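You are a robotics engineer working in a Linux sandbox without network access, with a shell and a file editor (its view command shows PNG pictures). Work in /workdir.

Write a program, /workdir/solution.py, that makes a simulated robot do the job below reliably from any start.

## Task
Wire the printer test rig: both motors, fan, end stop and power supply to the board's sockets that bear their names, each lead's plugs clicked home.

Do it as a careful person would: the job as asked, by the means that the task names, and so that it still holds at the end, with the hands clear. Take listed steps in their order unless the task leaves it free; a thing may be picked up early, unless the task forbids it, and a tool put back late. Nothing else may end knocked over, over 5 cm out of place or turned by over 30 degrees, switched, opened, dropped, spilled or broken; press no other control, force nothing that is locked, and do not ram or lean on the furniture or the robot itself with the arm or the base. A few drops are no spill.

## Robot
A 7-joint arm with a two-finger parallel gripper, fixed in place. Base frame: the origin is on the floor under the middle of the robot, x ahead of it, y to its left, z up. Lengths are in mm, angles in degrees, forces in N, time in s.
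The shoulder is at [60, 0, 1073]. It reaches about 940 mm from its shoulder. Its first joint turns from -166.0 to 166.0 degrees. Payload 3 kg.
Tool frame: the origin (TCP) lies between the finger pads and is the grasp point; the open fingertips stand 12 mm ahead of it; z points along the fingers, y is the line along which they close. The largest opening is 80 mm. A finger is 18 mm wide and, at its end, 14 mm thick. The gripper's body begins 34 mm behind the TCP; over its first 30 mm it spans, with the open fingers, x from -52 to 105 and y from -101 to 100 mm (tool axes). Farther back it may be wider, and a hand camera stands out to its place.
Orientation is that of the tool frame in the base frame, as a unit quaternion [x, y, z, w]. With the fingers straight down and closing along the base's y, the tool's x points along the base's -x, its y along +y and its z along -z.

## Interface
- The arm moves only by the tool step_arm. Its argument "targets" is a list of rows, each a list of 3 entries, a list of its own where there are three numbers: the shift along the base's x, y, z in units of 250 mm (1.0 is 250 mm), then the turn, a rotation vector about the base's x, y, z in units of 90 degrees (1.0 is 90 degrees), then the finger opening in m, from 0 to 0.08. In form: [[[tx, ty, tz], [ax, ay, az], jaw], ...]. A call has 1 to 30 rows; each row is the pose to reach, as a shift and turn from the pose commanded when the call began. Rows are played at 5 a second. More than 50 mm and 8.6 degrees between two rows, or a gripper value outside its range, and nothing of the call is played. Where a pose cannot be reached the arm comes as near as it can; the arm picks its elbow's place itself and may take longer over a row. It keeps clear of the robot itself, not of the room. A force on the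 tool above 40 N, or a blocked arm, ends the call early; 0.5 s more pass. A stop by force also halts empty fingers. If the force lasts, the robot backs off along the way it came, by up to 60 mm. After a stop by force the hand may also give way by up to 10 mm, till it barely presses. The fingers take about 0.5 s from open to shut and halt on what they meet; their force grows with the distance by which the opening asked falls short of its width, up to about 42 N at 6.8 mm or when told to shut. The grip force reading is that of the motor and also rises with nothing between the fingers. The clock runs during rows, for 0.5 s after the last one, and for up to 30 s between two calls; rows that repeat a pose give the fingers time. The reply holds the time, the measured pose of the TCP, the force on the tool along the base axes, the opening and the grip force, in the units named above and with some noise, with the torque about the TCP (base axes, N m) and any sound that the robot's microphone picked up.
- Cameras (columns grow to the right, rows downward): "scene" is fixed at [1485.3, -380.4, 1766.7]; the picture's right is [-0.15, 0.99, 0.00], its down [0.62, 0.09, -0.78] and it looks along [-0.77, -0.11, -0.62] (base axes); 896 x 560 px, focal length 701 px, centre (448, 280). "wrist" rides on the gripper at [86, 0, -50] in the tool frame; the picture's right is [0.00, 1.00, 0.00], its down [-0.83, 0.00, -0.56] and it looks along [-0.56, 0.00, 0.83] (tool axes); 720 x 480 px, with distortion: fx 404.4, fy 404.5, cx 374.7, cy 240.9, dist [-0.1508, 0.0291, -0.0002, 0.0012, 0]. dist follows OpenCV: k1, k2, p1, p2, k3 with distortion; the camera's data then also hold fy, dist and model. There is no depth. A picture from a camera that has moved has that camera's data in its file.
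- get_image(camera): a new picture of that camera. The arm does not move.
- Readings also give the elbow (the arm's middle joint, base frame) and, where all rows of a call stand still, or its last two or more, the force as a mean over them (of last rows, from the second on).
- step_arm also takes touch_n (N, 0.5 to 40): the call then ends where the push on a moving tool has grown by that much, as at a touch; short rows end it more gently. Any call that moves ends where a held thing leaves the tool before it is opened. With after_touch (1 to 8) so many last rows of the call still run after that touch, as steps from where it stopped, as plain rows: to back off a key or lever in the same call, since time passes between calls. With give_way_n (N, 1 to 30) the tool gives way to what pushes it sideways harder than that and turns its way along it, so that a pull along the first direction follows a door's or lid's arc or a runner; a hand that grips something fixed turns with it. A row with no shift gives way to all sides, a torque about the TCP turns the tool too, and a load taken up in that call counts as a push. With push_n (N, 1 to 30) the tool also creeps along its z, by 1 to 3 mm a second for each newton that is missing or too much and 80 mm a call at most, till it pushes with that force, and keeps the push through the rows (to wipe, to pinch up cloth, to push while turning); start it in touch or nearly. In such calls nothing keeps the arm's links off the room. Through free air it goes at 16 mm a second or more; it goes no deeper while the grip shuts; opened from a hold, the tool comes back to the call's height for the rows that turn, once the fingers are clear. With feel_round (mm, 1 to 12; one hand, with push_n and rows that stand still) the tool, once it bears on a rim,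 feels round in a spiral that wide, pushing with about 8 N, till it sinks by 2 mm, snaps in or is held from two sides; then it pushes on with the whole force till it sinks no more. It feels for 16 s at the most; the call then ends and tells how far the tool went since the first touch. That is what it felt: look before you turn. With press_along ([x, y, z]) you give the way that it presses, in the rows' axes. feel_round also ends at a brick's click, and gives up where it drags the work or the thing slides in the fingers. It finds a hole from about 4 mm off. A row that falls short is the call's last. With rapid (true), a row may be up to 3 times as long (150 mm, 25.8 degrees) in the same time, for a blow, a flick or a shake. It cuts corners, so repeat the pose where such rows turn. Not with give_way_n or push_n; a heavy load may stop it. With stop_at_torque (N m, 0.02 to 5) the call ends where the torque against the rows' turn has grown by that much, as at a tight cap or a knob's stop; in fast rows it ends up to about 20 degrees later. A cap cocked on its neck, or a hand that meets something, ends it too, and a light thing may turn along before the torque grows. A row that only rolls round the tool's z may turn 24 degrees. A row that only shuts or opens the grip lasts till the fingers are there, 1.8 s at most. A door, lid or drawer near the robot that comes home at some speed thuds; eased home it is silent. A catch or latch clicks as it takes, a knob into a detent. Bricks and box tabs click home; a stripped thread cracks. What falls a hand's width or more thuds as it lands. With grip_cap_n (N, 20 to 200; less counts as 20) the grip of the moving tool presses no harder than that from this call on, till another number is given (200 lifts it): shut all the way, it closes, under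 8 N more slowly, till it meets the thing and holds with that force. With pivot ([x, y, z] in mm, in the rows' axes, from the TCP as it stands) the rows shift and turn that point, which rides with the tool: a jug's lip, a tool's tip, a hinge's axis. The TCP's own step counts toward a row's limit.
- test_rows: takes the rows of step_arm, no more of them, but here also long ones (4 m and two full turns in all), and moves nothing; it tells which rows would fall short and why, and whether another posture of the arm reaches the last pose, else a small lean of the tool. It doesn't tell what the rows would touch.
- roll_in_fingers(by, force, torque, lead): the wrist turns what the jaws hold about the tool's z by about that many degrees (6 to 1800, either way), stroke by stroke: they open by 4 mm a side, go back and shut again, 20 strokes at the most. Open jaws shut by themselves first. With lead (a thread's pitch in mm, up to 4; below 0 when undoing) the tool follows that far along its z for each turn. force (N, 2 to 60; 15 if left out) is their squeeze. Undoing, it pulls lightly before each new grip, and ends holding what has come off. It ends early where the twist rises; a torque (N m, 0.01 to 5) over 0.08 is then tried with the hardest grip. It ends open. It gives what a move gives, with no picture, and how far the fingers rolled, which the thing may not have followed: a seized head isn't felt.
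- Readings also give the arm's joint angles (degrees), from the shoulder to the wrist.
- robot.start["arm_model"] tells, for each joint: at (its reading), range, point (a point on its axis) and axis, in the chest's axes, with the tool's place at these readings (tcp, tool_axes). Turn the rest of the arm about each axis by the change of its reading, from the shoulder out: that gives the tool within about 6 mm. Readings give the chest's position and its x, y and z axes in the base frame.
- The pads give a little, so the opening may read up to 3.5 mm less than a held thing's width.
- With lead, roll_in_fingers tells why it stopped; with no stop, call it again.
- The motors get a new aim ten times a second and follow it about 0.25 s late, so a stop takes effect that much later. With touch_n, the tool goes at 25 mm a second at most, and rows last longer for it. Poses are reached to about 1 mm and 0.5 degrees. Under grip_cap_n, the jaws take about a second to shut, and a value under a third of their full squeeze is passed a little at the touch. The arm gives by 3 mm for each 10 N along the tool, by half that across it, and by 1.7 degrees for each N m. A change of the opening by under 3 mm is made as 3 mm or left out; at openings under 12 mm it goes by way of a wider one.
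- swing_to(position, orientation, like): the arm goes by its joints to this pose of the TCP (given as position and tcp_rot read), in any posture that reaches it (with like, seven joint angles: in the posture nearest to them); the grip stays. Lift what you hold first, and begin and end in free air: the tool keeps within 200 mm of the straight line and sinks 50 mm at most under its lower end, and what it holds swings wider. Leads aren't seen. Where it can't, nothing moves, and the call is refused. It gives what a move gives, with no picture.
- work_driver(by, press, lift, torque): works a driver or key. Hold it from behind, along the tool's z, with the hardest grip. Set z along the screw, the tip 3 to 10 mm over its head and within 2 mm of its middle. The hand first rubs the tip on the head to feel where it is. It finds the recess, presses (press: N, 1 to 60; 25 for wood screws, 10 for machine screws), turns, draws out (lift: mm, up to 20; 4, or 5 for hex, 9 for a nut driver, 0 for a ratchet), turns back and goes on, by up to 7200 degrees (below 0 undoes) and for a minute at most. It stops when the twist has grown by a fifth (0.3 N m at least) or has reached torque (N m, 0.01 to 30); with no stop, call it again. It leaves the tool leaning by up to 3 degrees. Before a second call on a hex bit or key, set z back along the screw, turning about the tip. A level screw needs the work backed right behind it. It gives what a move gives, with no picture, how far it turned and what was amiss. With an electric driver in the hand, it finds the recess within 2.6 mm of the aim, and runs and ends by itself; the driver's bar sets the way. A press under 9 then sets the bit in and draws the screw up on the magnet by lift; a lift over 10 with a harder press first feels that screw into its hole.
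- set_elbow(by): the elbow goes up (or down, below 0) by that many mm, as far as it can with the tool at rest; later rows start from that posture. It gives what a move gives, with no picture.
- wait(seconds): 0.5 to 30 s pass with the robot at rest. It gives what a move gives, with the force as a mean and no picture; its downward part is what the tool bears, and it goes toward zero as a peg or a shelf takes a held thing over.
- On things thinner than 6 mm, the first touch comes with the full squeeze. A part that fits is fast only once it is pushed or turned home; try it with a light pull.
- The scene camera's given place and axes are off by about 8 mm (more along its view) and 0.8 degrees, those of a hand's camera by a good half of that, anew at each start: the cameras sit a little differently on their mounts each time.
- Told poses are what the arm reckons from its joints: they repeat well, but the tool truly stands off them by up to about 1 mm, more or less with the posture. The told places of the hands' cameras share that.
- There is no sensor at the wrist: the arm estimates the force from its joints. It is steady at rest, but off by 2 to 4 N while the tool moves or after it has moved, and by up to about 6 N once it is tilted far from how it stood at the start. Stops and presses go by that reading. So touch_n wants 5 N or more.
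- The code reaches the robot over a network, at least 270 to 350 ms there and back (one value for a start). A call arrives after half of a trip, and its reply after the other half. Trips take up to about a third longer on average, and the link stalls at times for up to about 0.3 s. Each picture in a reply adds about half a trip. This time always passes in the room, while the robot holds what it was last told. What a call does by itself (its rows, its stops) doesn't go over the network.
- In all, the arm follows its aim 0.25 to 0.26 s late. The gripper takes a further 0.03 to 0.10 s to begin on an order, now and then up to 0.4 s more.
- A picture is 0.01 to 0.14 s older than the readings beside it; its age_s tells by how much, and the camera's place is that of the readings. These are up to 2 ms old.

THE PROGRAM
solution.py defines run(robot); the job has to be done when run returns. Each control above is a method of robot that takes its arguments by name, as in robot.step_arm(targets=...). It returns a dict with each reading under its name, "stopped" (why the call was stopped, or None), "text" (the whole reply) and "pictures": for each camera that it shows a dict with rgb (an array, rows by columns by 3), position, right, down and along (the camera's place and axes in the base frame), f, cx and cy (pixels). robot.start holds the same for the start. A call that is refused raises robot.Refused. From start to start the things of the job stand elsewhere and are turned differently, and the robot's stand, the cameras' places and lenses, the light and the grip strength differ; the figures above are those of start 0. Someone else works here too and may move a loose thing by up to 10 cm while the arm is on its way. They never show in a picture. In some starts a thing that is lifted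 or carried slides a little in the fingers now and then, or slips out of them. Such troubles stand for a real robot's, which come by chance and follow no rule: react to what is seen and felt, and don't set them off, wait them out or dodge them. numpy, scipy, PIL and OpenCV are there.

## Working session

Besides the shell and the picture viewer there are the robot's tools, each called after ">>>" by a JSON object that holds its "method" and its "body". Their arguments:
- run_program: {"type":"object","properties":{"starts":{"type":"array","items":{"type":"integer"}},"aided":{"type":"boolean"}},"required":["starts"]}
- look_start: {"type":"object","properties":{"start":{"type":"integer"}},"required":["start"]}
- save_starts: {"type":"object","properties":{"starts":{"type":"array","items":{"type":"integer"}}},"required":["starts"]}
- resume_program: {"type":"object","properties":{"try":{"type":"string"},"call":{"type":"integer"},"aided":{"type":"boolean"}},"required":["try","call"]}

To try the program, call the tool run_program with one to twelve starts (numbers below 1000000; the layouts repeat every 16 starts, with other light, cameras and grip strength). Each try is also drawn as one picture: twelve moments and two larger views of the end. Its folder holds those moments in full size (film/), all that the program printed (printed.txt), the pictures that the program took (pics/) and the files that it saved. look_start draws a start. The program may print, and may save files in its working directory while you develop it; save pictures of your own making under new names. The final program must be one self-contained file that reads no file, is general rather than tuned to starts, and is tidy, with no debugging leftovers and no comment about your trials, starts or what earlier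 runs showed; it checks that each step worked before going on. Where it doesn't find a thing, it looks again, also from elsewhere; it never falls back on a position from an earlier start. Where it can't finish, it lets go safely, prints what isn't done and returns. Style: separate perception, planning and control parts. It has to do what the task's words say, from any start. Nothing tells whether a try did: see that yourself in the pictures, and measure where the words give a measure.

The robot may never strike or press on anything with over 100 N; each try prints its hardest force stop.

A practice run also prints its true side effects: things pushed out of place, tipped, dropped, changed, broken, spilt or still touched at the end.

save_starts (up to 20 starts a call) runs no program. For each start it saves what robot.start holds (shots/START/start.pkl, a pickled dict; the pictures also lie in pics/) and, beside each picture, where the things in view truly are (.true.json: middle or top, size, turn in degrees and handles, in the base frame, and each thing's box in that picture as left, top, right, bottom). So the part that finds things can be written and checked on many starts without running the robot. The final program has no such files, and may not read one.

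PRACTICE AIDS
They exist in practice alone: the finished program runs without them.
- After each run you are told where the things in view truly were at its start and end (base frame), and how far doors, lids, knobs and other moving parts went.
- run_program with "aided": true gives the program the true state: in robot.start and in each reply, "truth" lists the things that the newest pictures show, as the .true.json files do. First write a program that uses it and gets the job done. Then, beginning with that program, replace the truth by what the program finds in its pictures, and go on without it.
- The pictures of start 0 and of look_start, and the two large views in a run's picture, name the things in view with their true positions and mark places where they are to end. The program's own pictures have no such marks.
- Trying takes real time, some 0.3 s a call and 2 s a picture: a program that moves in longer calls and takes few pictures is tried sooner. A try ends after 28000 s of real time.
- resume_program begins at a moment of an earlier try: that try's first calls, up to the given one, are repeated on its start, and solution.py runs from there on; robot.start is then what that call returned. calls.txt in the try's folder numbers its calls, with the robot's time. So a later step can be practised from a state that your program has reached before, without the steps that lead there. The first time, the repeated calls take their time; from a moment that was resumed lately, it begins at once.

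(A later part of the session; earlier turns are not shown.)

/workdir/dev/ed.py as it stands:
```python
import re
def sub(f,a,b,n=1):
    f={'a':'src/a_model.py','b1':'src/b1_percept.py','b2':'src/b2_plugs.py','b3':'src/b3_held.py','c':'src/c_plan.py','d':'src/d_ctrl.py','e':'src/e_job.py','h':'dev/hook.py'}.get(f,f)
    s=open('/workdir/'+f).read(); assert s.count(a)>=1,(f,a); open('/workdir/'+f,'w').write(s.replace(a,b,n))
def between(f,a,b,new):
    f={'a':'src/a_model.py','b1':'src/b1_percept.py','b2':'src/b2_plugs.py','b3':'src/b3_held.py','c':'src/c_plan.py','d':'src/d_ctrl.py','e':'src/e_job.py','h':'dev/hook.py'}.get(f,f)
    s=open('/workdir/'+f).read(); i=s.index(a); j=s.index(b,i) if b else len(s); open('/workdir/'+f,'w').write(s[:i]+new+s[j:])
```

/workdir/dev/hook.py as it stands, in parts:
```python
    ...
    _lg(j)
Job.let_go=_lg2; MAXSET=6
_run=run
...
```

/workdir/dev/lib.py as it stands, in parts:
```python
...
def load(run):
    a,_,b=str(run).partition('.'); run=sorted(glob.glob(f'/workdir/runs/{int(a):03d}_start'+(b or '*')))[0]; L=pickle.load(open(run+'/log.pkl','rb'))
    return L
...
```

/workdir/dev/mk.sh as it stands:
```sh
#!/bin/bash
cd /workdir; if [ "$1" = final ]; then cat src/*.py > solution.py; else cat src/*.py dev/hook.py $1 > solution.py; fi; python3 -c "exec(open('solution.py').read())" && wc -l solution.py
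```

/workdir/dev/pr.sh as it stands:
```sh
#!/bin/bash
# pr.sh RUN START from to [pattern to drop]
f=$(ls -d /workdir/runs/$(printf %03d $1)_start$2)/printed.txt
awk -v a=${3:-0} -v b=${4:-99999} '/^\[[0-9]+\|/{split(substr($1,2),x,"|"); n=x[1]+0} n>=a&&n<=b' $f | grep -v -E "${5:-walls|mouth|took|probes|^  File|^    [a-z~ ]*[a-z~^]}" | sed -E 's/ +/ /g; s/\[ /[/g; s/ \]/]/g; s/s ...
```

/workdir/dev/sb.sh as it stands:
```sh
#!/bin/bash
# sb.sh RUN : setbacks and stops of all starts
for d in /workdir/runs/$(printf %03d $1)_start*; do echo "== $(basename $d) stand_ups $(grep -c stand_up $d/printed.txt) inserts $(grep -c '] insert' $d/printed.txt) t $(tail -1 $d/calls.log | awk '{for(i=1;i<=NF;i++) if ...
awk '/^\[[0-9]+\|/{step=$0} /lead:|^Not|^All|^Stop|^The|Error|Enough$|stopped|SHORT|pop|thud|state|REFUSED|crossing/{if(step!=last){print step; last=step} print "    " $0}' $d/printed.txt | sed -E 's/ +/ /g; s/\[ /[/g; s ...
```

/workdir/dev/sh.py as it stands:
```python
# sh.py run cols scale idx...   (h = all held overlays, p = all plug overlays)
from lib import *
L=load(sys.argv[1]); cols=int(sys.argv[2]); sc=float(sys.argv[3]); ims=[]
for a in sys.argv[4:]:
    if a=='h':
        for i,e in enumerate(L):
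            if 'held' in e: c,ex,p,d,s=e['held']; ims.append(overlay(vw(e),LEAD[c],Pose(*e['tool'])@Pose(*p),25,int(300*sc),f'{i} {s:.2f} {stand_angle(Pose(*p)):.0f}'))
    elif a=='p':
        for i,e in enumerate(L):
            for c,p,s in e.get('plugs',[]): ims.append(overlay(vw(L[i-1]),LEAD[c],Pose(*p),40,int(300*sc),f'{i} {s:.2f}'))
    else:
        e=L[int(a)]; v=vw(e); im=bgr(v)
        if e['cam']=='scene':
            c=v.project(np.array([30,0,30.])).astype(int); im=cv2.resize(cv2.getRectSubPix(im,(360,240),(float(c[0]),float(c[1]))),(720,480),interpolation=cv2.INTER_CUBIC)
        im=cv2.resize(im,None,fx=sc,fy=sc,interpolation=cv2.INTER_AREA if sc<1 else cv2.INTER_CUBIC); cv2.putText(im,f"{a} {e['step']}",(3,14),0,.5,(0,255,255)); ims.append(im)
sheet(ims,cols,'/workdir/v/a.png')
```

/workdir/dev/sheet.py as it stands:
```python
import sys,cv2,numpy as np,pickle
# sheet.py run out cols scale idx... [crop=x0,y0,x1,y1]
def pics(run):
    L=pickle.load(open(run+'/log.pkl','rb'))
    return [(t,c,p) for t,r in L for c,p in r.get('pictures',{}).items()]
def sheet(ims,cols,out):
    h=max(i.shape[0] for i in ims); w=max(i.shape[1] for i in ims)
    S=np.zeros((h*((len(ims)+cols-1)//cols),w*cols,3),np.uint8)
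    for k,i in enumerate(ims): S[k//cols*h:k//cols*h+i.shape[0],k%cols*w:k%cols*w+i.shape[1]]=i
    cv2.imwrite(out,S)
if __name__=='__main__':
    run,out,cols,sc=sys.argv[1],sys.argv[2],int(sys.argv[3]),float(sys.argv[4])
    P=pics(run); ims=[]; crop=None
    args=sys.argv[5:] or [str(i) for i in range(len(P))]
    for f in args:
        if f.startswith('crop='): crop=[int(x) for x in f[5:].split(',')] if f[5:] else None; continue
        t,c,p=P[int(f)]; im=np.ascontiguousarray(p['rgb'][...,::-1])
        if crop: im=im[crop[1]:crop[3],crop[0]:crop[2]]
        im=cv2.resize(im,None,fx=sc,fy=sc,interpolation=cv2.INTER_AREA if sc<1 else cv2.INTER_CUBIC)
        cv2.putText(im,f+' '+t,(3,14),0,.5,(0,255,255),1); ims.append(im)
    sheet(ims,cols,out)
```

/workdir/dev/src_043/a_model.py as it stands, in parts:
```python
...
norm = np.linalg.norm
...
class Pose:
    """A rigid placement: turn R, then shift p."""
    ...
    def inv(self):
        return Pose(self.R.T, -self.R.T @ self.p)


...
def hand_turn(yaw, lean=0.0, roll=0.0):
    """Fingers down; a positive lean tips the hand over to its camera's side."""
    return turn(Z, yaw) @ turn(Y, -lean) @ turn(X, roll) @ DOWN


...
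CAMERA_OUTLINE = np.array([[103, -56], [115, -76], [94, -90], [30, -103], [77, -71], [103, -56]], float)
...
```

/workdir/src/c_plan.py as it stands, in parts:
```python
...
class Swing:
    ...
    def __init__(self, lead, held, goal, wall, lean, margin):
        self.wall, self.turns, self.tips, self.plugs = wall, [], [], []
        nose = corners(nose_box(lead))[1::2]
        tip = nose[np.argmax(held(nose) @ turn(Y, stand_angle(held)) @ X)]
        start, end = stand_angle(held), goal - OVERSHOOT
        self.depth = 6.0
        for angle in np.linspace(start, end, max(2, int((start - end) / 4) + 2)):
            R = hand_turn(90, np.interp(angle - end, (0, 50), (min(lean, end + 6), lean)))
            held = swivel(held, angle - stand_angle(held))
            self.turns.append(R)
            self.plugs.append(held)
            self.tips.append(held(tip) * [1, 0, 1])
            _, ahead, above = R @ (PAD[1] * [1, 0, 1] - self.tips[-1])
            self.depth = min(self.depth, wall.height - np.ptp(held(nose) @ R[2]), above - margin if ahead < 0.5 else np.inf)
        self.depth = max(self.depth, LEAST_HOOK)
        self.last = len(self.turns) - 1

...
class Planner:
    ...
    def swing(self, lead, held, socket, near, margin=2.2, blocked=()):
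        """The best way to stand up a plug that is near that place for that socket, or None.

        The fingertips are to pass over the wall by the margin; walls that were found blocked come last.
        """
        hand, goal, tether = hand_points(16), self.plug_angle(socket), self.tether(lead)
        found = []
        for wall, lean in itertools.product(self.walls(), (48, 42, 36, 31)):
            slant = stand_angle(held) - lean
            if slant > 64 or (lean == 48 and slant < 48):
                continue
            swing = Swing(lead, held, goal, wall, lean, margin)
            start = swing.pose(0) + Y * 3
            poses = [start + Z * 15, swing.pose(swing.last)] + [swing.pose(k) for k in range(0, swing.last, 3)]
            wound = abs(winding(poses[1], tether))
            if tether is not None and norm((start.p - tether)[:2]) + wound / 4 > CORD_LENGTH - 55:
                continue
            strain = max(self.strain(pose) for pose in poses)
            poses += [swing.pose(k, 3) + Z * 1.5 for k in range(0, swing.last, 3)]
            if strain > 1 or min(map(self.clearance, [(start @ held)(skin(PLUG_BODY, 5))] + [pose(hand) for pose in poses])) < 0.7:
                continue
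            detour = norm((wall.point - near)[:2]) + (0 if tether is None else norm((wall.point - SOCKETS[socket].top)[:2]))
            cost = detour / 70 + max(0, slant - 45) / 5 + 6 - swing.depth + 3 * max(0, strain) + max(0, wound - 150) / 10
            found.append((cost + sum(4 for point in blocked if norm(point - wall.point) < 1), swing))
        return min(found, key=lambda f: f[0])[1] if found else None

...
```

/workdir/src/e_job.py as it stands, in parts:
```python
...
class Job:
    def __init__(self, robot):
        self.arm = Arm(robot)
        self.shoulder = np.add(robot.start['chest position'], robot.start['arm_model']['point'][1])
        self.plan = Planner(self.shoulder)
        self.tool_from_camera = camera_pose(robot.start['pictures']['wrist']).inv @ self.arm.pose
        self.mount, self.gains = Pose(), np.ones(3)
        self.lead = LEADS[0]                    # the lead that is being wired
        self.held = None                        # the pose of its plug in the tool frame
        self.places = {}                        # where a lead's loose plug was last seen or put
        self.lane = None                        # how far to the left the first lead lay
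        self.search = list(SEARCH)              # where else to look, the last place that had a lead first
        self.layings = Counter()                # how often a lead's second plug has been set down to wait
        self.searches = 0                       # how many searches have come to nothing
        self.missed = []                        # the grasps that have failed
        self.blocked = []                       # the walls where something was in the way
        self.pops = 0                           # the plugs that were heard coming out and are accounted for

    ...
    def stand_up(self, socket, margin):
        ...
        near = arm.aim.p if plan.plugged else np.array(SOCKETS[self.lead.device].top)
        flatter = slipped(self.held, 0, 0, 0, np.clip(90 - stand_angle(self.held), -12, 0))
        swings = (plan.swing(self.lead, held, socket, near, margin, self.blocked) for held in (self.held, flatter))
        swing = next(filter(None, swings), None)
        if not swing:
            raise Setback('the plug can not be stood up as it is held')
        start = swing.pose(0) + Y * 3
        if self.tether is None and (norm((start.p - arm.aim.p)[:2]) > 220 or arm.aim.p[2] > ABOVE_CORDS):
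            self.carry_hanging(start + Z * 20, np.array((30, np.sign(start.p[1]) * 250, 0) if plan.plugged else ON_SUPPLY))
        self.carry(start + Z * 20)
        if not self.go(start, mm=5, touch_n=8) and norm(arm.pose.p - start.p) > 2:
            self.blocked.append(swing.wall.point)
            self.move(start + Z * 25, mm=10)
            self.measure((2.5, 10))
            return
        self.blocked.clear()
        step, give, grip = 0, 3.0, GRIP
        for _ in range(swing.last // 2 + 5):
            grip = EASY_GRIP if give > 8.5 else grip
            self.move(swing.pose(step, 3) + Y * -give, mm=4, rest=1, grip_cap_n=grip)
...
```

```bash
cd /workdir; dev/sb.sh 47 36
```

```text
== 047_start33 stand_ups 14 inserts 12 t 1121.1
[239|438] pick yellow POWER SUPPLY
 [253] [36.2 182.5 29.7] F [-0.8 -0.4 -0.1] w 10.0 28.3 STOP7 the force on the tool cha
 power lead: the plug has slid in the fingers
[261|480] pick yellow POWER SUPPLY
 [275] [36.2 180.5 32.4] F [-0.5 -0.2 0.9] w 10.3 27.5 STOP6 the force on the tool cha
 power lead: the plug has slid in the fingers
[283|522] pick yellow POWER SUPPLY
 [297] [37.5 178.6 35.] F [0.1 -0. 0.4] w 10.0 27.6 STOP6 the force on the tool cha
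 power lead: the plug has slid in the fingers
[305|566] unplug yellow board POWER
 [310] [-4. 66.8 67.2] F [-0.3 -0.7 -0.3] w 15.4 28.1 pop
[455|850] stand_up blue X MOTOR
 X motor lead: the plug can not be stood up as it is held
[456|854] put_down blue 
 [459] [81.1 -232.8 26.9] F [0.1 -0.6 0.6] w 15.4 28.0 STOP6 the force on the tool cha
[476|890] stand_up blue X MOTOR
 [479] [-0.7 -113.6 48.2] F [-0.5 -0.4 0.3] w 15.4 27.7 STOP4 the force on the tool cha
[590|1114] check white 
 state Y MOTOR hidden
 All ten plugs have clicked home.
== 047_start36 stand_ups 12 inserts 10 t 902.9
[470|896] check white 
 All ten plugs have clicked home.
== 047_start37 stand_ups 10 inserts 10 t 851.7
[452|838] check white 
 All ten plugs have clicked home.
== 047_start38 stand_ups 15 inserts 12 t 1062.4
[213|390] insert red FAN
 fan lead: the plug is not in the hand
[219|404] pick red FAN
 [220] [-41. -105.3 329.5] F [0.7 0.2 -0.5] w 45.0 0.0 thud
 fan lead: the fingers did not close squarely on the plug
[236|438] pick red FAN
 fan lead: the fingers did not close squarely on the plug
[251|468] unplug red board FAN
 [256] [-3.6 0.2 66.9] F [0.4 -0. -1.1] w 15.5 25.7 pop
[302|560] insert red board FAN
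 fan lead: the plug can not go in as it is held
[400|736] pick yellow POWER SUPPLY
 [410] [25.2 191.1 27.] F [-0.8 0.8 0.9] w 30.1 0.1 STOP6 the force on the tool cha
[523|955] stand_up blue X MOTOR
 X motor lead: the plug can not be stood up as it is held
[524|960] put_down blue 
 [527] [83.9 -237.2 32.6] F [-0.7 -0.7 1.6] w 9.6 39.5 STOP7 the force on the tool cha
[531|973] pick blue X MOTOR
 X motor lead: no plug can be gripped where it lies
[541|993] unplug blue board X MOTOR
 [546] [-3.7 -66.4 67.3] F [-0.8 0.2 -1.7] w 15.5 29.8 pop
[567|1043] pick blue X MOTOR
 X motor lead: the fingers did not close squarely on the plug
 <run_path>.Enough
== 047_start41 stand_ups 16 inserts 12 t 1077.7
[264|471] stand_up yellow POWER SUPPLY
 [265] [29.2 187.5 125.6] F [-0.4 -1. -0.5] w 0.0 0.1 STOP3 the held thing left the t
 power lead: STOP3 the held thing left the t
[393|706] insert blue X MOTOR
 X motor lead: the plug can not go in as it is held
[518|949] pick white END STOP
 end stop lead: the plug has slid in the fingers
[584|1071] check white 
 All ten plugs have clicked home.
== 047_start43 stand_ups 9 inserts 10 t 799.8
[430|792] check white 
 All ten plugs have clicked home.
== 047_start45 stand_ups 19 inserts 12 t 1168.5
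[287|530] stand_up yellow POWER SUPPLY
 [290] [55.5 168.9 66.5] F [2. -0.2 0.3] w 15.3 24.4 STOP4 the force on the tool cha
[360|680] stand_up blue board X MOTOR
 [365] [0.2 -103.8 43.5] F [3.2 0.4 -2.3] w 15.1 24.0 STOP4 the force on the tool cha
[367|699] stand_up blue board X MOTOR
 [369] [-0.9 -103.1 44.1] F [1.7 0.6 -0.4] w 15.1 24.0 STOP4 the force on the tool cha
[371|705] stand_up blue board X MOTOR
 [373] [-0.9 -101.5 43.7] F [3. -1.2 0.1] w 15.1 23.9 STOP4 the force on the tool cha
 X motor lead: the plug can not go in as it is held
[490|920] stand_up white board END STOP
 [495] [-0.5 -103.5 42.9] F [3. 0.6 1.7] w 15.1 23.8 STOP4 the force on the tool cha
[497|939] stand_up white board END STOP
 [499] [-0.3 -101.4 42.5] F [3.5 -0.7 2.4] w 15.1 24.0 STOP4 the force on the tool cha
[501|944] stand_up white board END STOP
 [503] [-1.3 -99.8 46.1] F [2.3 -1.2 1.9] w 15.1 24.1 STOP4 the force on the tool cha
 end stop lead: the plug can not go in as it is held
[608|1158] check white 
 All ten plugs have clicked home.
== 047_start46 stand_ups 10 inserts 12 t 1051.1
[59|112] pick green Y MOTOR
 Y motor lead: no loose plug was found
[87|148] unplug green board Y MOTOR
 [92] [-4.7 32.7 66.9] F [0.4 -0.2 0.4] w 15.4 30.2 pop
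[455|859] pick white END STOP
 [467] [41.3 -179. 51.9] F [-1.7 0.1 -1.3] w 0.0 28.9 STOP2 the held thing left the t
 end stop lead: STOP2 the held thing left the t
[484|917] stand_up white END STOP
 [485] [43.4 -179.5 124.3] F [-0.5 0.1 -0.7] w 0.0 28.9 STOP3 the held thing left the t
 end stop lead: STOP3 the held thing left the t
[548|1042] check white 
 All ten plugs have clicked home.
== 047_start47 stand_ups 13 inserts 10 t 875.3
[478|866] check white 
 All ten plugs have clicked home.
== 047_start48 stand_ups 14 inserts 14 t 1284.7
[10|16] pick green board Y MOTOR
 crossing 83 [40.1 263. 2.5]
 crossing 169 [52.4 259.6 2.5]
[132|254] insert red board FAN
 fan lead: the plug can not go in as it is held
[133|257] put_down red 
 [138] [23.6 260.3 26.7] F [0.1 -0.8 2.8] w 10.0 30.1 STOP6 the force on the tool cha
[186|368] pick red board FAN
 fan lead: no plug can be gripped where it lies
[202|400] unplug red FAN
 [207] [59.4 -104. 66.8] F [1.8 -0.1 0.6] w 15.4 29.6 pop
[229|458] pick red FAN
 [234] [35.8 211.8 207.3] F [1.3 -0.6 1.] w 79.9 0.0 pop
 fan lead: no plug can be gripped where it lies
[245|490] shed red 
 state board FAN empty
 fan lead: it has come out of board FAN
[262|525] pinch_cord red 
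 fan lead: the fingers missed the cord
[653|1276] check white 
 All ten plugs have clicked home.
```

```bash
cd /workdir; dev/pr.sh 47 45 345 400; dev/pr.sh 47 45 478 520
```

```text
[347|661] pick blue board X MOTOR
 #63 plug [53.4 -389.9 5.5] dir 151 dip -2 roll 1 sc 0.91 err [1. -1. -0.6] 2
 #63 plug [30.1 -431.9 5.7] dir 151 dip -2 roll 0 sc 0.89 err [0.7 -0.9 0.5] 2
 grasp [-29.1 -0. 0.] [56. -391.4 13.] open 28 w 16.0 cost 9.9 others 1068
 grasp [-29.4 -0. 0.] [32.7 -433.4 13.] open 28 w 16.0 cost 1.9 others 362
 #65 held [3.1 7.1] 90 sc 0.69 w 15 exp [3. 7.4] 91 true [4.5 6.9] [90, 90]
[360|680] stand_up blue board X MOTOR
 wall ([-1.0, -118.0, 24.0], 42, 6.0, 20)
 #66 hanging [-0.2 -3.4 0.]
 [365] [0.2 -103.8 43.5] F [3.2 0.4 -2.3] w 15.1 24.0 STOP4 the force on the tool cha
 #67 held [3.8 6.7] 91 sc 0.61 w 15 exp [3.1 7.1] 90 true [2.4 7.9] [90, -6]
[367|699] stand_up blue board X MOTOR
 wall ([-1.0, -118.0, 24.0], 42, 5.5, 21)
 [369] [-0.9 -103.1 44.1] F [1.7 0.6 -0.4] w 15.1 24.0 STOP4 the force on the tool cha
 #68 held [4. 6.6] 92 sc 0.65 w 15 exp [3.8 6.7] 91 true [2.9 7.7] [90, -6]
[371|705] stand_up blue board X MOTOR
 wall ([-1.0, -118.0, 24.0], 42, 4.5, 21)
 [373] [-0.9 -101.5 43.7] F [3. -1.2 0.1] w 15.1 23.9 STOP4 the force on the tool cha
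 #69 held [3.8 6.6] 91 sc 0.64 w 15 exp [4. 6.6] 92 true [2.1 7.4] [90, -6]
X motor lead: the plug can not go in as it is held
[376|713] put_down blue 
 #70 hanging [5.5 26.2 0.]
[387|740] pick blue board X MOTOR
 #73 plug [23.6 259. 8.1] dir 180 dip 10 roll 7 sc 0.88 err [2.2 -1.2 -0.2] 4
 #73 plug [126.9 410.1 4.9] dir 98 dip 1 roll 6 sc 0.88 err [2.3 -0.9 -0.3] 4
 grasp [-0.1 -0. 0.] [26.6 259. 14.9] open 30 w 16.0 cost 1.8 others 22
 grasp [-72.5 -0. 8.] [125.6 406.6 17.5] open 34 w 16.0 cost 10.5 others 92
 #75 held [3.4 5.9] 76 sc 0.33 w 16 exp [2.4 6.9] 79 true [4.5 5.7] [77, 103]
[400|758] stand_up blue board X MOTOR
 wall ([-1.0, -118.0, 24.0], 36, 5.9, 17)
 #76 hanging [-6.7 9. 0.]
 swing 0/7/12/24 0/9/17/24 2/9/17/24 5/9/17/24 8/9/17/24 12/7/12/24 16/5/11/24 17/1/5/24
 #77 held [-5.8 8.8] 5 sc 0.55@5 0.30@76 w 15 exp [-1.7 7.1] 11 true [-6.5 9.] [28, 6]
 #78 hanging [12.2 27. 0.]
[490|920] stand_up white board END STOP
 wall ([-1.0, -118.0, 24.0], 42, 6.0, 20)
 #92 hanging [-8.3 -1.5 0.]
 [495] [-0.5 -103.5 42.9] F [3. 0.6 1.7] w 15.1 23.8 STOP4 the force on the tool cha
 #93 held [4.7 6.4] 96 sc 0.67 w 15 exp [3.7 6.7] 91 true [1.7 8.2] [94, -10]
[497|939] stand_up white board END STOP
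 wall ([-1.0, -118.0, 24.0], 42, 6.0, 22)
 [499] [-0.3 -101.4 42.5] F [3.5 -0.7 2.4] w 15.1 24.0 STOP4 the force on the tool cha
 #94 held [4.7 6.4] 96 sc 0.72 w 15 exp [4.7 6.4] 96 true [1.9 8.4] [94, -8]
[501|944] stand_up white board END STOP
 wall ([-1.0, -118.0, 24.0], 42, 5.1, 22)
 [503] [-1.3 -99.8 46.1] F [2.3 -1.2 1.9] w 15.1 24.1 STOP4 the force on the tool cha
 #95 held [4.8 6.3] 96 sc 0.71 w 15 exp [4.7 6.4] 96 true [2.2 8.7] [94, -10]
end stop lead: the plug can not go in as it is held
[506|952] put_down white 
 #96 hanging [-17.2 38.8 0.]
[517|979] pick white board END STOP
 #99 plug [125. 266.8 6.5] dir -81 dip -3 roll 7 sc 0.90 err [0.2 -1.2 1.3] 3
 #99 plug [14.3 258.4 11.9] dir -137 dip 28 roll 29 sc 0.88 err [1. -1.1 0.4] 4
 grasp [99. -10. 0.] [124.4 271.1 14.4] open 30 w 16.0 cost 2.1 others 165
 grasp [32.5 -0. -16.] [15. 262. 21.1] open 31 w 16.0 cost 3.9 others 115
 #101 held [3.9 8.1] 81 sc 0.59 w 15 exp [4.9 8.3] 82 true [2.2 8.4] [80, 80]
```

```bash
cd /workdir; dev/pr.sh 47 38 190 330 "XXX"; echo ....; dev/pr.sh 47 38 470 600 "mouth|probes"
```

```text
[192|345] insert red FAN
 #38 held [-2.4 8.5] 25 sc 0.74 w 15 exp [-3.4 9.] 25 true [-3.8 9.4] [28, 22]
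 mouth None
 probes [6.9, 7.1, 6.9, 7.2, 7.9] -> [1. -0.] hand [-0.1 25.2 -0.1]
 push 7.6/10 7.6/14 7.6/14 7.7/16 7.3/14 8.2/17 7.1/15 7.4/17 7.6/20 7.1/19 5.8/18 False grip 39.4
 #39 held [-5.9 8.8] 21 sc 0.77 w 15 exp [-2.4 8.5] 25 true [-4.8 7.9] [55, 19]
[213|390] insert red FAN
fan lead: the plug is not in the hand
[219|404] pick red FAN
 [220] [-41. -105.3 329.5] F [0.7 0.2 -0.5] w 45.0 0.0 thud
 posture [-103. -8. 76. 100. 8. 82. -28.] -> [-33. -2. 10. 101. 0. 81. -23.]
 #42 plug [19.2 -51.5 30.4] dir 124 dip 41 roll 42 sc 0.81 err [-0.3 1. -0.4] 31
 grasp [-6.2 -10. 8.] [21.5 -54.5 39.4] open 37 w 16.0 cost 9.6 others 201
 took w 23.2 f 29.1 off [0.1 0. 0.1]
fan lead: the fingers did not close squarely on the plug
[236|438] pick red FAN
 #46 plug [19. -56.2 29.1] dir 129 dip 42 roll 54 sc 0.85 err [-0.6 0.3 -0.7] 24
 grasp [-91.5 -20. -8.] [21.5 -61. 39.4] open 30 w 11.0 cost 9.6 others 346
 took w 0.0 f 30.6 off [0.5 0.1 1.3]
fan lead: the fingers did not close squarely on the plug
[251|468] unplug red board FAN
 took w 15.5 f 25.1 off [0.1 0.4 -0.3]
 [256] [-3.6 0.2 66.9] F [0.4 -0. -1.1] w 15.5 25.7 pop
 #48 held [-0.1 6.7] 22 sc 0.83 w 16 exp [-1. 7.7] 21 true [-2.9 6.6] [23, 19]
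 #49 hanging [16.5 -2. 0.]
[260|495] insert red FAN
 #50 held [-0. 7.] 26 sc 0.84 w 16 exp [-0.1 6.7] 22 true [-2.4 6.8] [28, 14]
 mouth [0.2 -0.4 0.]
 probes [6.4, 7.7, 6.7] -> [-1. 0.] hand [-0.1 26.1 0.2]
 push 6.4/5 5.6/9 4.9/10 4.1/13 0.4/10 0.4/10 True grip 25.1
[275|519] pick red board FAN
 #53 plug [57.4 -220.1 8.] dir -137 dip 0 roll 90 sc 0.92 err [0.2 1.3 -1.4] 28
 grasp [42.5 -0. 0.] [59.6 -218.1 14.3] open 23 w 11.0 cost 5.5 others 464
 took w 10.2 f 29.5 off [0.8 0.6 0.5]
 #55 held [6.1 5.2] 92 sc 0.79 w 10 exp [3.9 6.8] 89 true [5.1 4.7] [91, 88]
[288|538] stand_up red board FAN
 wall ([-1.0, -118.0, 24.0], 42, 6.0, 20)
 swing 2/4/5/29 2/7/10/29 3/9/14/29 6/9/13/20 8/9/14/21 13/5/8/21 16/4/6/21 19/4/6/21 20/3/6/20
 #56 held [-3.1 8.7] 26 sc 0.71@26 0.30@92 w 10 exp [-0.5 7.8] 15 true [-4.5 9.6] [21, 21]
[302|560] insert red board FAN
fan lead: the plug can not go in as it is held
[303|562] put_down red 
[310|575] pick red board FAN
 #59 plug [-29.2 -176.8 11.2] dir -87 dip 29 roll 5 sc 0.93 err [-0.1 1.1 -1.6] 6
 #59 plug [209.6 -122.9 15.7] dir -128 dip -23 roll 19 sc 0.70 err [146.6 -18.4 -20.2] 113
 grasp [92.5 16. 0.] [-29.3 -176.4 20.6] open 30 w 16.0 cost 2.2 others 68
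 grasp None
 took w 15.2 f 25.7 off [0.9 -0. 2.6]
 #61 held [3.6 9.9] 71 sc 0.76 w 15 exp [3.4 10.5] 72 true [3.1 9.9] [72, -40]
[323|598] stand_up red board FAN
 wall ([-1.0, -118.0, 24.0], 42, 6.0, 15)
 swing 1/6/8/26 2/7/11/27 4/8/13/26 9/5/7/27 12/4/4/26 15/1/2/26
 #62 held [-3.8 11.1] 3 sc 0.67@3 0.46@76 w 15 exp [-2.7 11.7] 15 true [-4.4 11.] [38, 4]
....
[486|897] pick blue X MOTOR
 posture [-90. -11. 66. 103. 10. 82. -26.] -> [-21. -4. 2. 103. 0. 81. -19.]
 #93 plug [55. -190.6 9.6] dir -100 dip 4 roll 52 sc 0.93 err [-0.9 1.4 -1.9] 5
 grasp [79.7 -0. -16.] [52.4 -187.1 20.8] open 30 w 11.0 cost 10.7 others 47
 took w 10.2 f 29.2 off [0.4 0. 0.1]
 #95 held [5. 9.8] 88 sc 0.75 w 10 exp [3. 12.5] 84 true [3.5 9.2] [86, 90]
[501|922] stand_up blue X MOTOR
 wall ([-1.0, -118.0, 24.0], 42, 3.6, 18)
 swing 4/1/1/32 5/3/3/32 6/6/8/32 6/9/14/33 11/6/10/21 15/4/6/21 18/2/4/21
 #96 held [-10.1 17.2] 63 sc 0.55@63 0.30@88 w 10 exp [-3.2 11.1] 19 true [-10.8 16.9] [24, 27]
[513|940] stand_up blue X MOTOR
 wall ([-1.0, -118.0, 24.0], 40, 3.2, 12)
 swing 3/3/4/40 7/2/2/40 9/3/4/40 11/4/6/41 11/5/6/39 12/4/7/41
 #97 held [-15.5 18.4] 86 sc 0.30@19 0.44@86 0.30@10 0.40@70 0.41@71 w 10 exp [-15.9 12.9] 19 true [-15.7 13.2] [25, 25]
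[523|955] stand_up blue X MOTOR
 wall None
 wall None
X motor lead: the plug can not be stood up as it is held
[524|960] put_down blue 
 [527] [83.9 -237.2 32.6] F [-0.7 -0.7 1.6] w 9.6 39.5 STOP7 the force on the tool cha
[531|973] pick blue X MOTOR
 #100 plug [50.2 -180.7 7.8] dir -15 dip 0 roll 36 sc 0.92 err [-0.2 0.7 -1.7] 2
 grasp None
X motor lead: no plug can be gripped where it lies
[541|993] unplug blue board X MOTOR
 took w 15.5 f 29.4 off [-0.1 -0.6 0.4]
 [546] [-3.7 -66.4 67.3] F [-0.8 0.2 -1.7] w 15.5 29.8 pop
 #101 held [1. 6.1] 16 sc 0.71 w 16 exp [-1. 8.4] 17 true [-1.3 6.] [18, 16]
 #102 hanging [13.4 -42.5 0.]
[550|1015] insert blue board X MOTOR
 #103 held [1.1 6.1] 15 sc 0.68 w 16 exp [1. 6.1] 16 true [-1.9 5.9] [16, 14]
 push 6.5/8 6.3/13 6.2/14 5.0/12 4.3/11 2.9/13 0.4/10 0.4/10 True grip 28.9
[567|1043] pick blue X MOTOR
 #106 plug [16. -142.1 17.8] dir -158 dip -30 roll 5 sc 0.84 err [-1.5 1.4 -1.8] 171
 grasp [2.1 -20. 0.] [22.8 -141. 28.4] open 34 w 16.0 cost 11.5 others 34
 took w 10.5 f 29.1 off [0.2 -0.6 0.4]
X motor lead: the fingers did not close squarely on the plug
Traceback (most recent call last):
 File "solution.py", line 1956, in _t2
 try: _t(j,*a)
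 ~~^^^^^^
 File "solution.py", line 1553, in take
 raise Setback('the fingers did not close squarely on the plug')
<run_path>.Setback: the fingers did not close squarely on the plug

During handling of the above exception, another exception occurred:

Traceback (most recent call last):
 File "solution.py", line 1793, in wire
 self.let_go()
 ~~~~~~~~~~~^^
 File "solution.py", line 1963, in _lg2
 if G['setbacks']>MAXSET: raise Enough()
 ^^^^^^^^^^^^^^
<run_path>.Enough
cpu 114 
 .
```

```bash
cd /workdir/dev; python3 sh.py 47.45 2 0.8 67 69 93 95; grep -E "^36[3-9] |^37[0-4] " ../runs/047_start45/calls.log | cut -c1-330; grep took ../runs/047_start45/printed.txt | cut -c1-24 | tr '\n' ' '
```

```text
363 stand_up blue board X MOTOR 695.0 25  [  -0.  -103.3   54.8] [89.9 42.3  0.4] F [ 2.6 -0.1 -0.8] 15.1 23.8 [ -14.   20.   -4.  115.   45.   68. -134.] | 
364 stand_up blue board X MOTOR 696.0 1  [  -0.1 -103.6   54.6] [89.8 42.1  0.5] F [ 1.8 -1.1 -1.2] 15.1 24.0 [ -14.   20.   -4.  115.   45.   68. -133.] | 
365 stand_up blue board X MOTOR 697.7 4 8 [   0.2 -103.8   43.5] [89.9 41.7  0.4] F [ 3.2  0.4 -2.3] 15.1 24.0 [ -14.   21.   -3.  115.   45.   67. -134.] | stopped in row 4: the force on the tool changed by as much as was asked; the commanded pose now lies on the row's line, as far along as the tool got
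366 stand_up blue board X MOTOR 699.0 2  [  -1.3 -103.6   59.6] [90.3 42.5 -0.3] F [ 2.7  2.1 -1.5] 15.1 23.5 [ -15.   19.   -3.  116.   45.   68. -134.] | 
368 stand_up blue board X MOTOR 701.7 1  [  -1.6 -102.1   55.1] [90.2 42.5 -0.2] F [3.4 2.4 0.8] 15.1 24.1 [ -14.   19.   -3.  116.   45.   68. -134.] | 
369 stand_up blue board X MOTOR 703.4 4 8 [  -0.9 -103.1   44.1] [90.  42.2 -0.2] F [ 1.7  0.6 -0.4] 15.1 24.0 [ -14.   20.   -3.  116.   46.   67. -135.] | stopped in row 4: the force on the tool changed by as much as was asked; the commanded pose now lies on the row's line, as far along as the tool got
370 stand_up blue board X MOTOR 704.6 2  [  -1.4 -102.1   59.7] [90.  42.1 -0.3] F [ 3.7  1.  -1.5] 15.1 23.8 [ -14.   19.   -3.  116.   45.   68. -133.] | 
372 stand_up blue board X MOTOR 707.4 1  [  -1.4 -102.2   55.9] [90.  42.2 -0.2] F [ 4.7  0.9 -1.2] 15.1 24.1 [ -14.   19.   -3.  116.   45.   68. -134.] | 
373 stand_up blue board X MOTOR 709.1 4 8 [  -0.9 -101.5   43.7] [90.  42.  -0.2] F [ 3.  -1.2  0.1] 15.1 23.9 [ -14.   20.   -3.  116.   46.   66. -134.] | stopped in row 4: the force on the tool changed by as much as was asked; the commanded pose now lies on the row's line, as far along as the tool got
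374 stand_up blue board X MOTOR 710.3 2  [  -1.5 -102.5   61.3] [90.1 42.3  0.4] F [ 2.7  0.2 -0.4] 15.1 24.6 [ -15.   19.   -3.  115.   44.   69. -133.] | 
   took w 15.3 f 24.3 of    took w 15.3 f 24.5 of    took w 15.1 f 24.0 of    took w 15.3 f 24.3 of    took w 15.1 f 23.8 of    took w 15.3 f 23.5 of    took w 15.1 f 23.8 of    took w 16.0 f 24.2 of    took w 15.3 f 24.7 of    took w 15.1 f 24.0 of    took w 15.3 f 24.2 of    took w 10.3 f 24.0 of 
```

View /workdir/v/a.png

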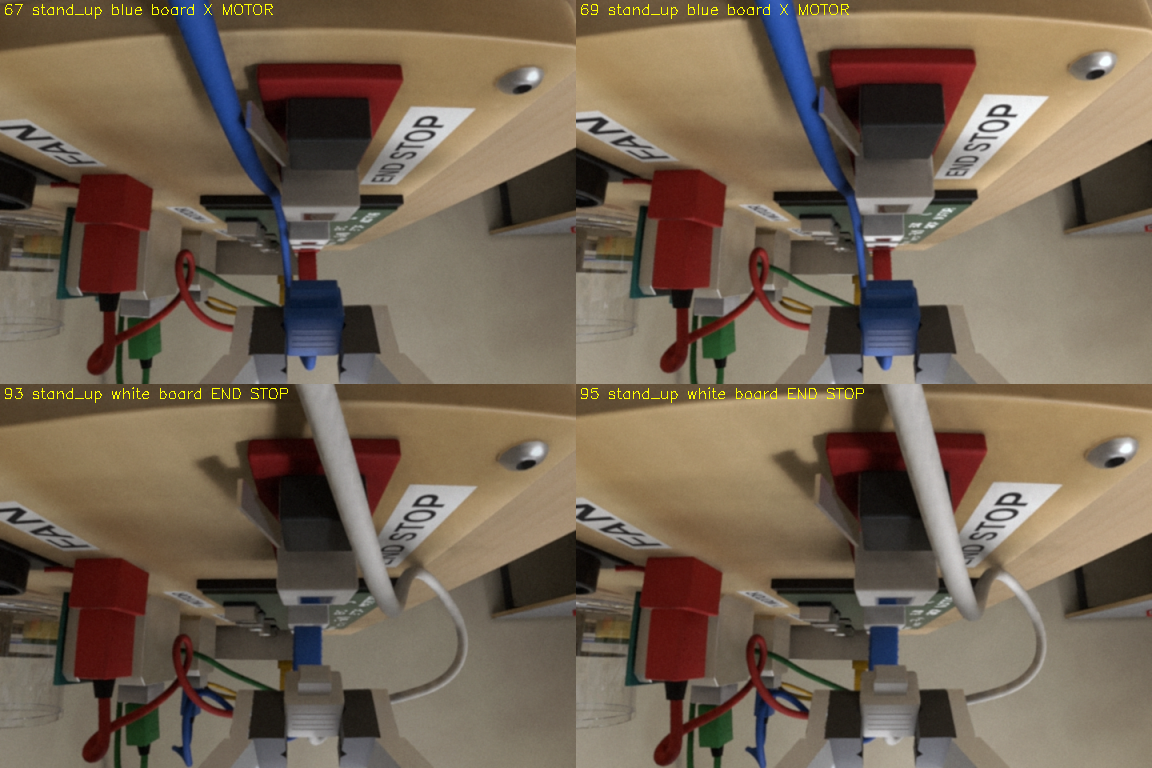

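```bash
cd /workdir/dev; python3 - <<'E'
from lib import *
L=load('47.45')
for i in (66,67,68,69,76,77,92,93,95):
    e=L[i]; F=Pose(*e['frame']); T=Pose(*e['tool'])
    print(i,e['step'],T.p.round(),[(t['name'][:5],F.inv(np.array(t['centre'])).round().tolist()) for t in e['truth'] if t['name'].startswith(('blue plug','white plug'))])
P=Pose(hand_turn(90,42),[0,-103.5,43.5])
print(P(np.c_[CAMERA_OUTLINE[:,0],np.zeros(6),CAMERA_OUTLINE[:,1]]).round())
E
grep -h -B1 -A1 "STOP4\|stopped in row 4" ../runs/04[037]_start*/printed.txt | grep -A1 wall | grep wall | sort | uniq -c | sort -rn | head
```

```text
66 stand_up blue board X MOTOR [  30. -293.  305.] [('white', [-9.0, -352.0, 5.0]), ('white', [-32.0, -395.0, 5.0]), ('blue ', [28.0, -249.0, 68.0]), ('blue ', [31.0, -298.0, 298.0])]
67 stand_up blue board X MOTOR [  -1. -105.   59.] [('white', [-9.0, -352.0, 5.0]), ('white', [-32.0, -395.0, 5.0]), ('blue ', [14.0, -202.0, 9.0]), ('blue ', [-1.0, -102.0, 51.0])]
68 stand_up blue board X MOTOR [  -1. -104.   59.] [('white', [-9.0, -352.0, 5.0]), ('white', [-32.0, -395.0, 5.0]), ('blue ', [14.0, -200.0, 9.0]), ('blue ', [-1.0, -101.0, 51.0])]
69 stand_up blue board X MOTOR [  -1. -104.   60.] [('white', [-9.0, -352.0, 5.0]), ('white', [-32.0, -395.0, 5.0]), ('blue ', [14.0, -198.0, 9.0]), ('blue ', [-2.0, -101.0, 53.0])]
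76 stand_up blue board X MOTOR [  29. -293.  385.] [('white', [-9.0, -352.0, 5.0]), ('white', [-32.0, -395.0, 5.0]), ('blue ', [22.0, -243.0, 161.0]), ('blue ', [30.0, -298.0, 378.0])]
77 stand_up blue board X MOTOR [  -1. -122.   62.] [('white', [-9.0, -352.0, 5.0]), ('white', [-32.0, -395.0, 5.0]), ('blue ', [10.0, -182.0, 11.0]), ('blue ', [-1.0, -113.0, 55.0])]
92 stand_up white board END STOP [  30. -293.  305.] [('white', [30.0, -297.0, 297.0]), ('white', [19.0, -249.0, 75.0]), ('blue ', [83.0, 43.0, 70.0]), ('blue ', [-1.0, -65.0, 35.0])]
93 stand_up white board END STOP [  -2. -103.   59.] [('white', [-2.0, -99.0, 51.0]), ('white', [12.0, -205.0, 10.0]), ('blue ', [83.0, 43.0, 70.0]), ('blue ', [-1.0, -65.0, 35.0])]
95 stand_up white board END STOP [  -1. -101.   58.] [('white', [-2.0, -97.0, 50.0]), ('white', [12.0, -205.0, 10.0]), ('blue ', [83.0, 43.0, 70.0]), ('blue ', [-1.0, -65.0, 35.0])]
[[  -0. -218.   16.]
 [  -0. -240.   23.]
 [  -0. -234.   47.]
 [  -0. -195.  100.]
 [  -0. -208.   45.]
 [  -0. -218.   16.]]
      1    wall ([63.0, -94.0, 24.0], 37, 6.0, 8)
      1    wall ([56.0, 164.0, 41.0], 33, 6.0, 6)
      1    wall ([0.0, -56.0, 25.0], 41, 6.0, 13)
      1    wall ([-1.0, -118.0, 24.0], 42, 6.0, 22)
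      1    wall ([-1.0, -118.0, 24.0], 42, 5.5, 21)
      1    wall ([-1.0, -118.0, 24.0], 42, 5.3, 21)
      1    wall ([-1.0, -118.0, 24.0], 42, 5.1, 22)
      1    wall ([-1.0, -118.0, 24.0], 42, 4.5, 21)
      1    wall ([-1.0, -118.0, 24.0], 39, 6.0, 10)
```

```bash
cd /workdir/dev; python3 - <<'E'
from ed import *
sub('e',"np.array((30, np.sign(start.p[1]) * 250, 0) if","np.array((80, np.sign(start.p[1]) * 250, 0) if")
sub('e',"self.blocked.append(swing.wall.point)","self.blocked.append(swing)")
sub('e',"# the walls where something was in the way","# the swings where something was in the way")
sub('c',"        self.wall, self.turns, self.tips, self.plugs = wall, [], [], []","        self.wall, self.lean, self.turns, self.tips, self.plugs = wall, lean, [], [], []")
sub('c',"""            found.append((cost + sum(4 for point in blocked if norm(point - wall.point) < 1), swing))
""","""            cost += sum(4 + 4 * (lean >= other.lean) for other in blocked if norm(other.wall.point - wall.point) < 1)
            found.append((cost, swing))
""")
sub('c',"walls that were found blocked come last.","swings like the blocked ones come last.")
sub('h',"MAXSET=6","MAXSET=25")
E
cd ..; dev/mk.sh; dev/pr.sh 47 48 100 300 "mouth|probes|took|swing|push"; dev/pr.sh 47 46 40 90
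```

```text
1984 solution.py
[103|200] pick red board FAN
 #23 plug [18. 239. 11.] dir 169 dip 17 roll 90 sc 0.93 err [-0.7 -0.4 -0.6] 83
 #23 plug [20. 195. 7.4] dir -165 dip -2 roll 89 sc 0.93 err [-0.6 -0. -1.] 25
 grasp [-11. -0. 0.] [20.8 238.5 19.] open 23 w 11.0 cost 21.5 others 471
 grasp [15.2 -10. -8.] [24.3 197.7 17.8] open 19 w 11.0 cost 24.0 others 135
 #25 held [4.1 8.7] 82 sc 0.58 w 10 exp [3.4 11.] 81 true [2.9 8.1] [84, 80]
[116|222] stand_up red board FAN
 wall ([56.0, 164.0, 41.0], 42, 6.0, 17)
 #26 held [-2.1 9.6] -16 sc 0.71@-16 0.59@99 w 10 exp [-3.1 9.7] 15 true [-4.7 12.4] [21, 21]
 #27 hanging [0. 0. 0.]
[130|252] insert red board FAN
 #28 held [-1.4 10.5] 23 sc 0.30@-16 0.48@23 0.47@30 0.44@102 w 10 exp [-2.1 9.6] -16 true [-4.6 12.7] [-16, -15]
[132|254] insert red board FAN
fan lead: the plug can not go in as it is held
[133|257] put_down red 
 #29 hanging [-11.1 32.9 0.]
 [138] [23.6 260.3 26.7] F [0.1 -0.8 2.8] w 10.0 30.1 STOP6 the force on the tool cha
[143|283] pick red FAN
 #32 plug [32.1 258. 8.5] dir -165 dip 3 roll 57 sc 0.94 err [0.6 -0. -0.9] 177
 #32 plug [82.2 262.1 5.9] dir -18 dip 0 roll 6 sc 0.77 err [-2.3 0.3 -0.5] 4
 grasp [45.2 -0. 8.] [35.8 257.9 16.8] open 29 w 11.0 cost 18.9 others 705
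 grasp [162.4 -0. 0.] [79.4 263. 13.] open 30 w 16.0 cost 1.8 others 470
 #34 held [6.6 6.7] 89 sc 0.74 w 15 exp [3.1 7.4] 88 true [6.4 7.] [88, 92]
[156|307] stand_up red FAN
 wall ([56.0, 164.0, 41.0], 42, 6.0, 18)
 #35 held [-1.3 9.8] 25 sc 0.86@25 0.55@52 w 15 exp [0.4 9.6] 19 true [-1.6 9.1] [28, 22]
 #36 hanging [0. 0. 0.]
[170|341] insert red FAN
 #37 held [0.7 8.7] 25 sc 0.66 w 15 exp [-1.3 9.8] 25 true [-2.9 9.7] [28, 22]
[186|368] pick red board FAN
 #40 none; truth [array([65.8, -103.2, 34.9]), array([92.3, -105.4, 31.7])]
 #43 plug [85.4 -107.2 36.3] dir -114 dip -22 roll 19 sc 0.67 err [-6.9 -1.8 4.6] 104
 grasp [35.9 -10. 24.] [90.6 -107.4 45.3] open 37 w 16.0 cost 30.1 others 339
fan lead: no plug can be gripped where it lies
[202|400] unplug red FAN
 [207] [59.4 -104. 66.8] F [1.8 -0.1 0.6] w 15.4 29.6 pop
 #44 held [-0.2 7.6] 20 sc 0.52 w 15 exp [-1.2 9.2] 17 true [-4.5 8.6] [23, 11]
 #45 hanging [0. 0. 0.]
[211|425] insert red board FAN
 #46 held [-3.6 9.7] 25 sc 0.71 w 15 exp [-0.2 7.6] 20 true [-4.1 9.4] [22, 18]
[229|458] pick red FAN
 [234] [35.8 211.8 207.3] F [1.3 -0.6 1.] w 79.9 0.0 pop
 #49 none; truth [array([-2.9, 93.3, 20.5]), array([12.6, 185.5, 10.3])]
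 #52 plug [-2.7 93. 20.] dir -176 dip 16 roll 11 sc 0.92 err [0.2 -0.3 -0.5] 149
 grasp None
fan lead: no plug can be gripped where it lies
[245|490] check red 
[245|490] shed red 
 state board FAN empty
fan lead: it has come out of board FAN
[262|525] pinch_cord red 
 posture [-94. 8. 77. 95. -8. 83. 28.] -> [-36. 2. 14. 95. -1. 83. 23.]
 #61 plug [14.6 185.9 8.5] dir -116 dip -10 roll 90 sc 0.88 err [0.6 0.5 -1.7] 81
 #61 plug [-3.1 92.8 20.4] dir -177 dip 18 roll 29 sc 0.88 err [-0.2 -0.4 -0.1] 147
 pinch 45 24043 (array([14.6, 190.4, 22.3]), array([60.4, -0. , 0.]))
fan lead: the fingers missed the cord
[283|566] pick red FAN
 #64 plug [-3.6 92.9 21.] dir -177 dip 17 roll 11 sc 0.88 err [-0.8 -0.4 0.5] 148
 #64 plug [14.3 185.9 9.5] dir -116 dip -10 roll 90 sc 0.87 err [0.3 0.4 -0.7] 82
 grasp None
 grasp [63.9 -10. -0.] [16.5 190.3 20.3] open 23 w 11.0 cost 5.9 others 131
 #66 held [5. 9.3] 98 sc 0.70 w 10 exp [3.1 10.7] 92 true [4. 10.5] [-2, -18]
[296|596] stand_up red FAN
 wall ([56.0, 164.0, 41.0], 48, 6.0, 20)
 #67 held [-5.9 13.6] 29 sc 0.60@29 0.54@101 w 10 exp [-4. 10.5] 19 true [-6.5 13.6] [25, 25]
 #68 hanging [12.7 -1.1 0.]
[43|85] insert green board Y MOTOR
 #13 held [-4.2 11.3] 29 sc 0.72 w 15 exp [-3.6 10.9] 27 true [-3.9 11.8] [27, 27]
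 push 5.3/5 5.0/9 3.8/10 3.2/13 2.8/13 -0.5/9 -0.5/10 True grip 36.8
[59|112] pick green Y MOTOR
 #16 none; truth [array([141.5, 122.6, 11.1]), array([1. , 32.7, 35.3])]
 #19 none; truth [array([141.5, 122.6, 11.1]), array([1. , 32.7, 35.3])]
 #22 none; truth [array([141.5, 122.6, 11.1]), array([1. , 32.7, 35.3])]
 #25 none; truth [array([141.5, 122.6, 11.1]), array([1. , 32.7, 35.3])]
Y motor lead: no loose plug was found
[87|148] unplug green board Y MOTOR
 [92] [-4.7 32.7 66.9] F [0.4 -0.2 0.4] w 15.4 30.2 pop
 #26 held [-1.3 7.9] 30 sc 0.62 w 15 exp [-1.1 7.8] 25 true [-2.1 8.7] [31, 19]
 #27 hanging [-8.3 23. 0.]
```

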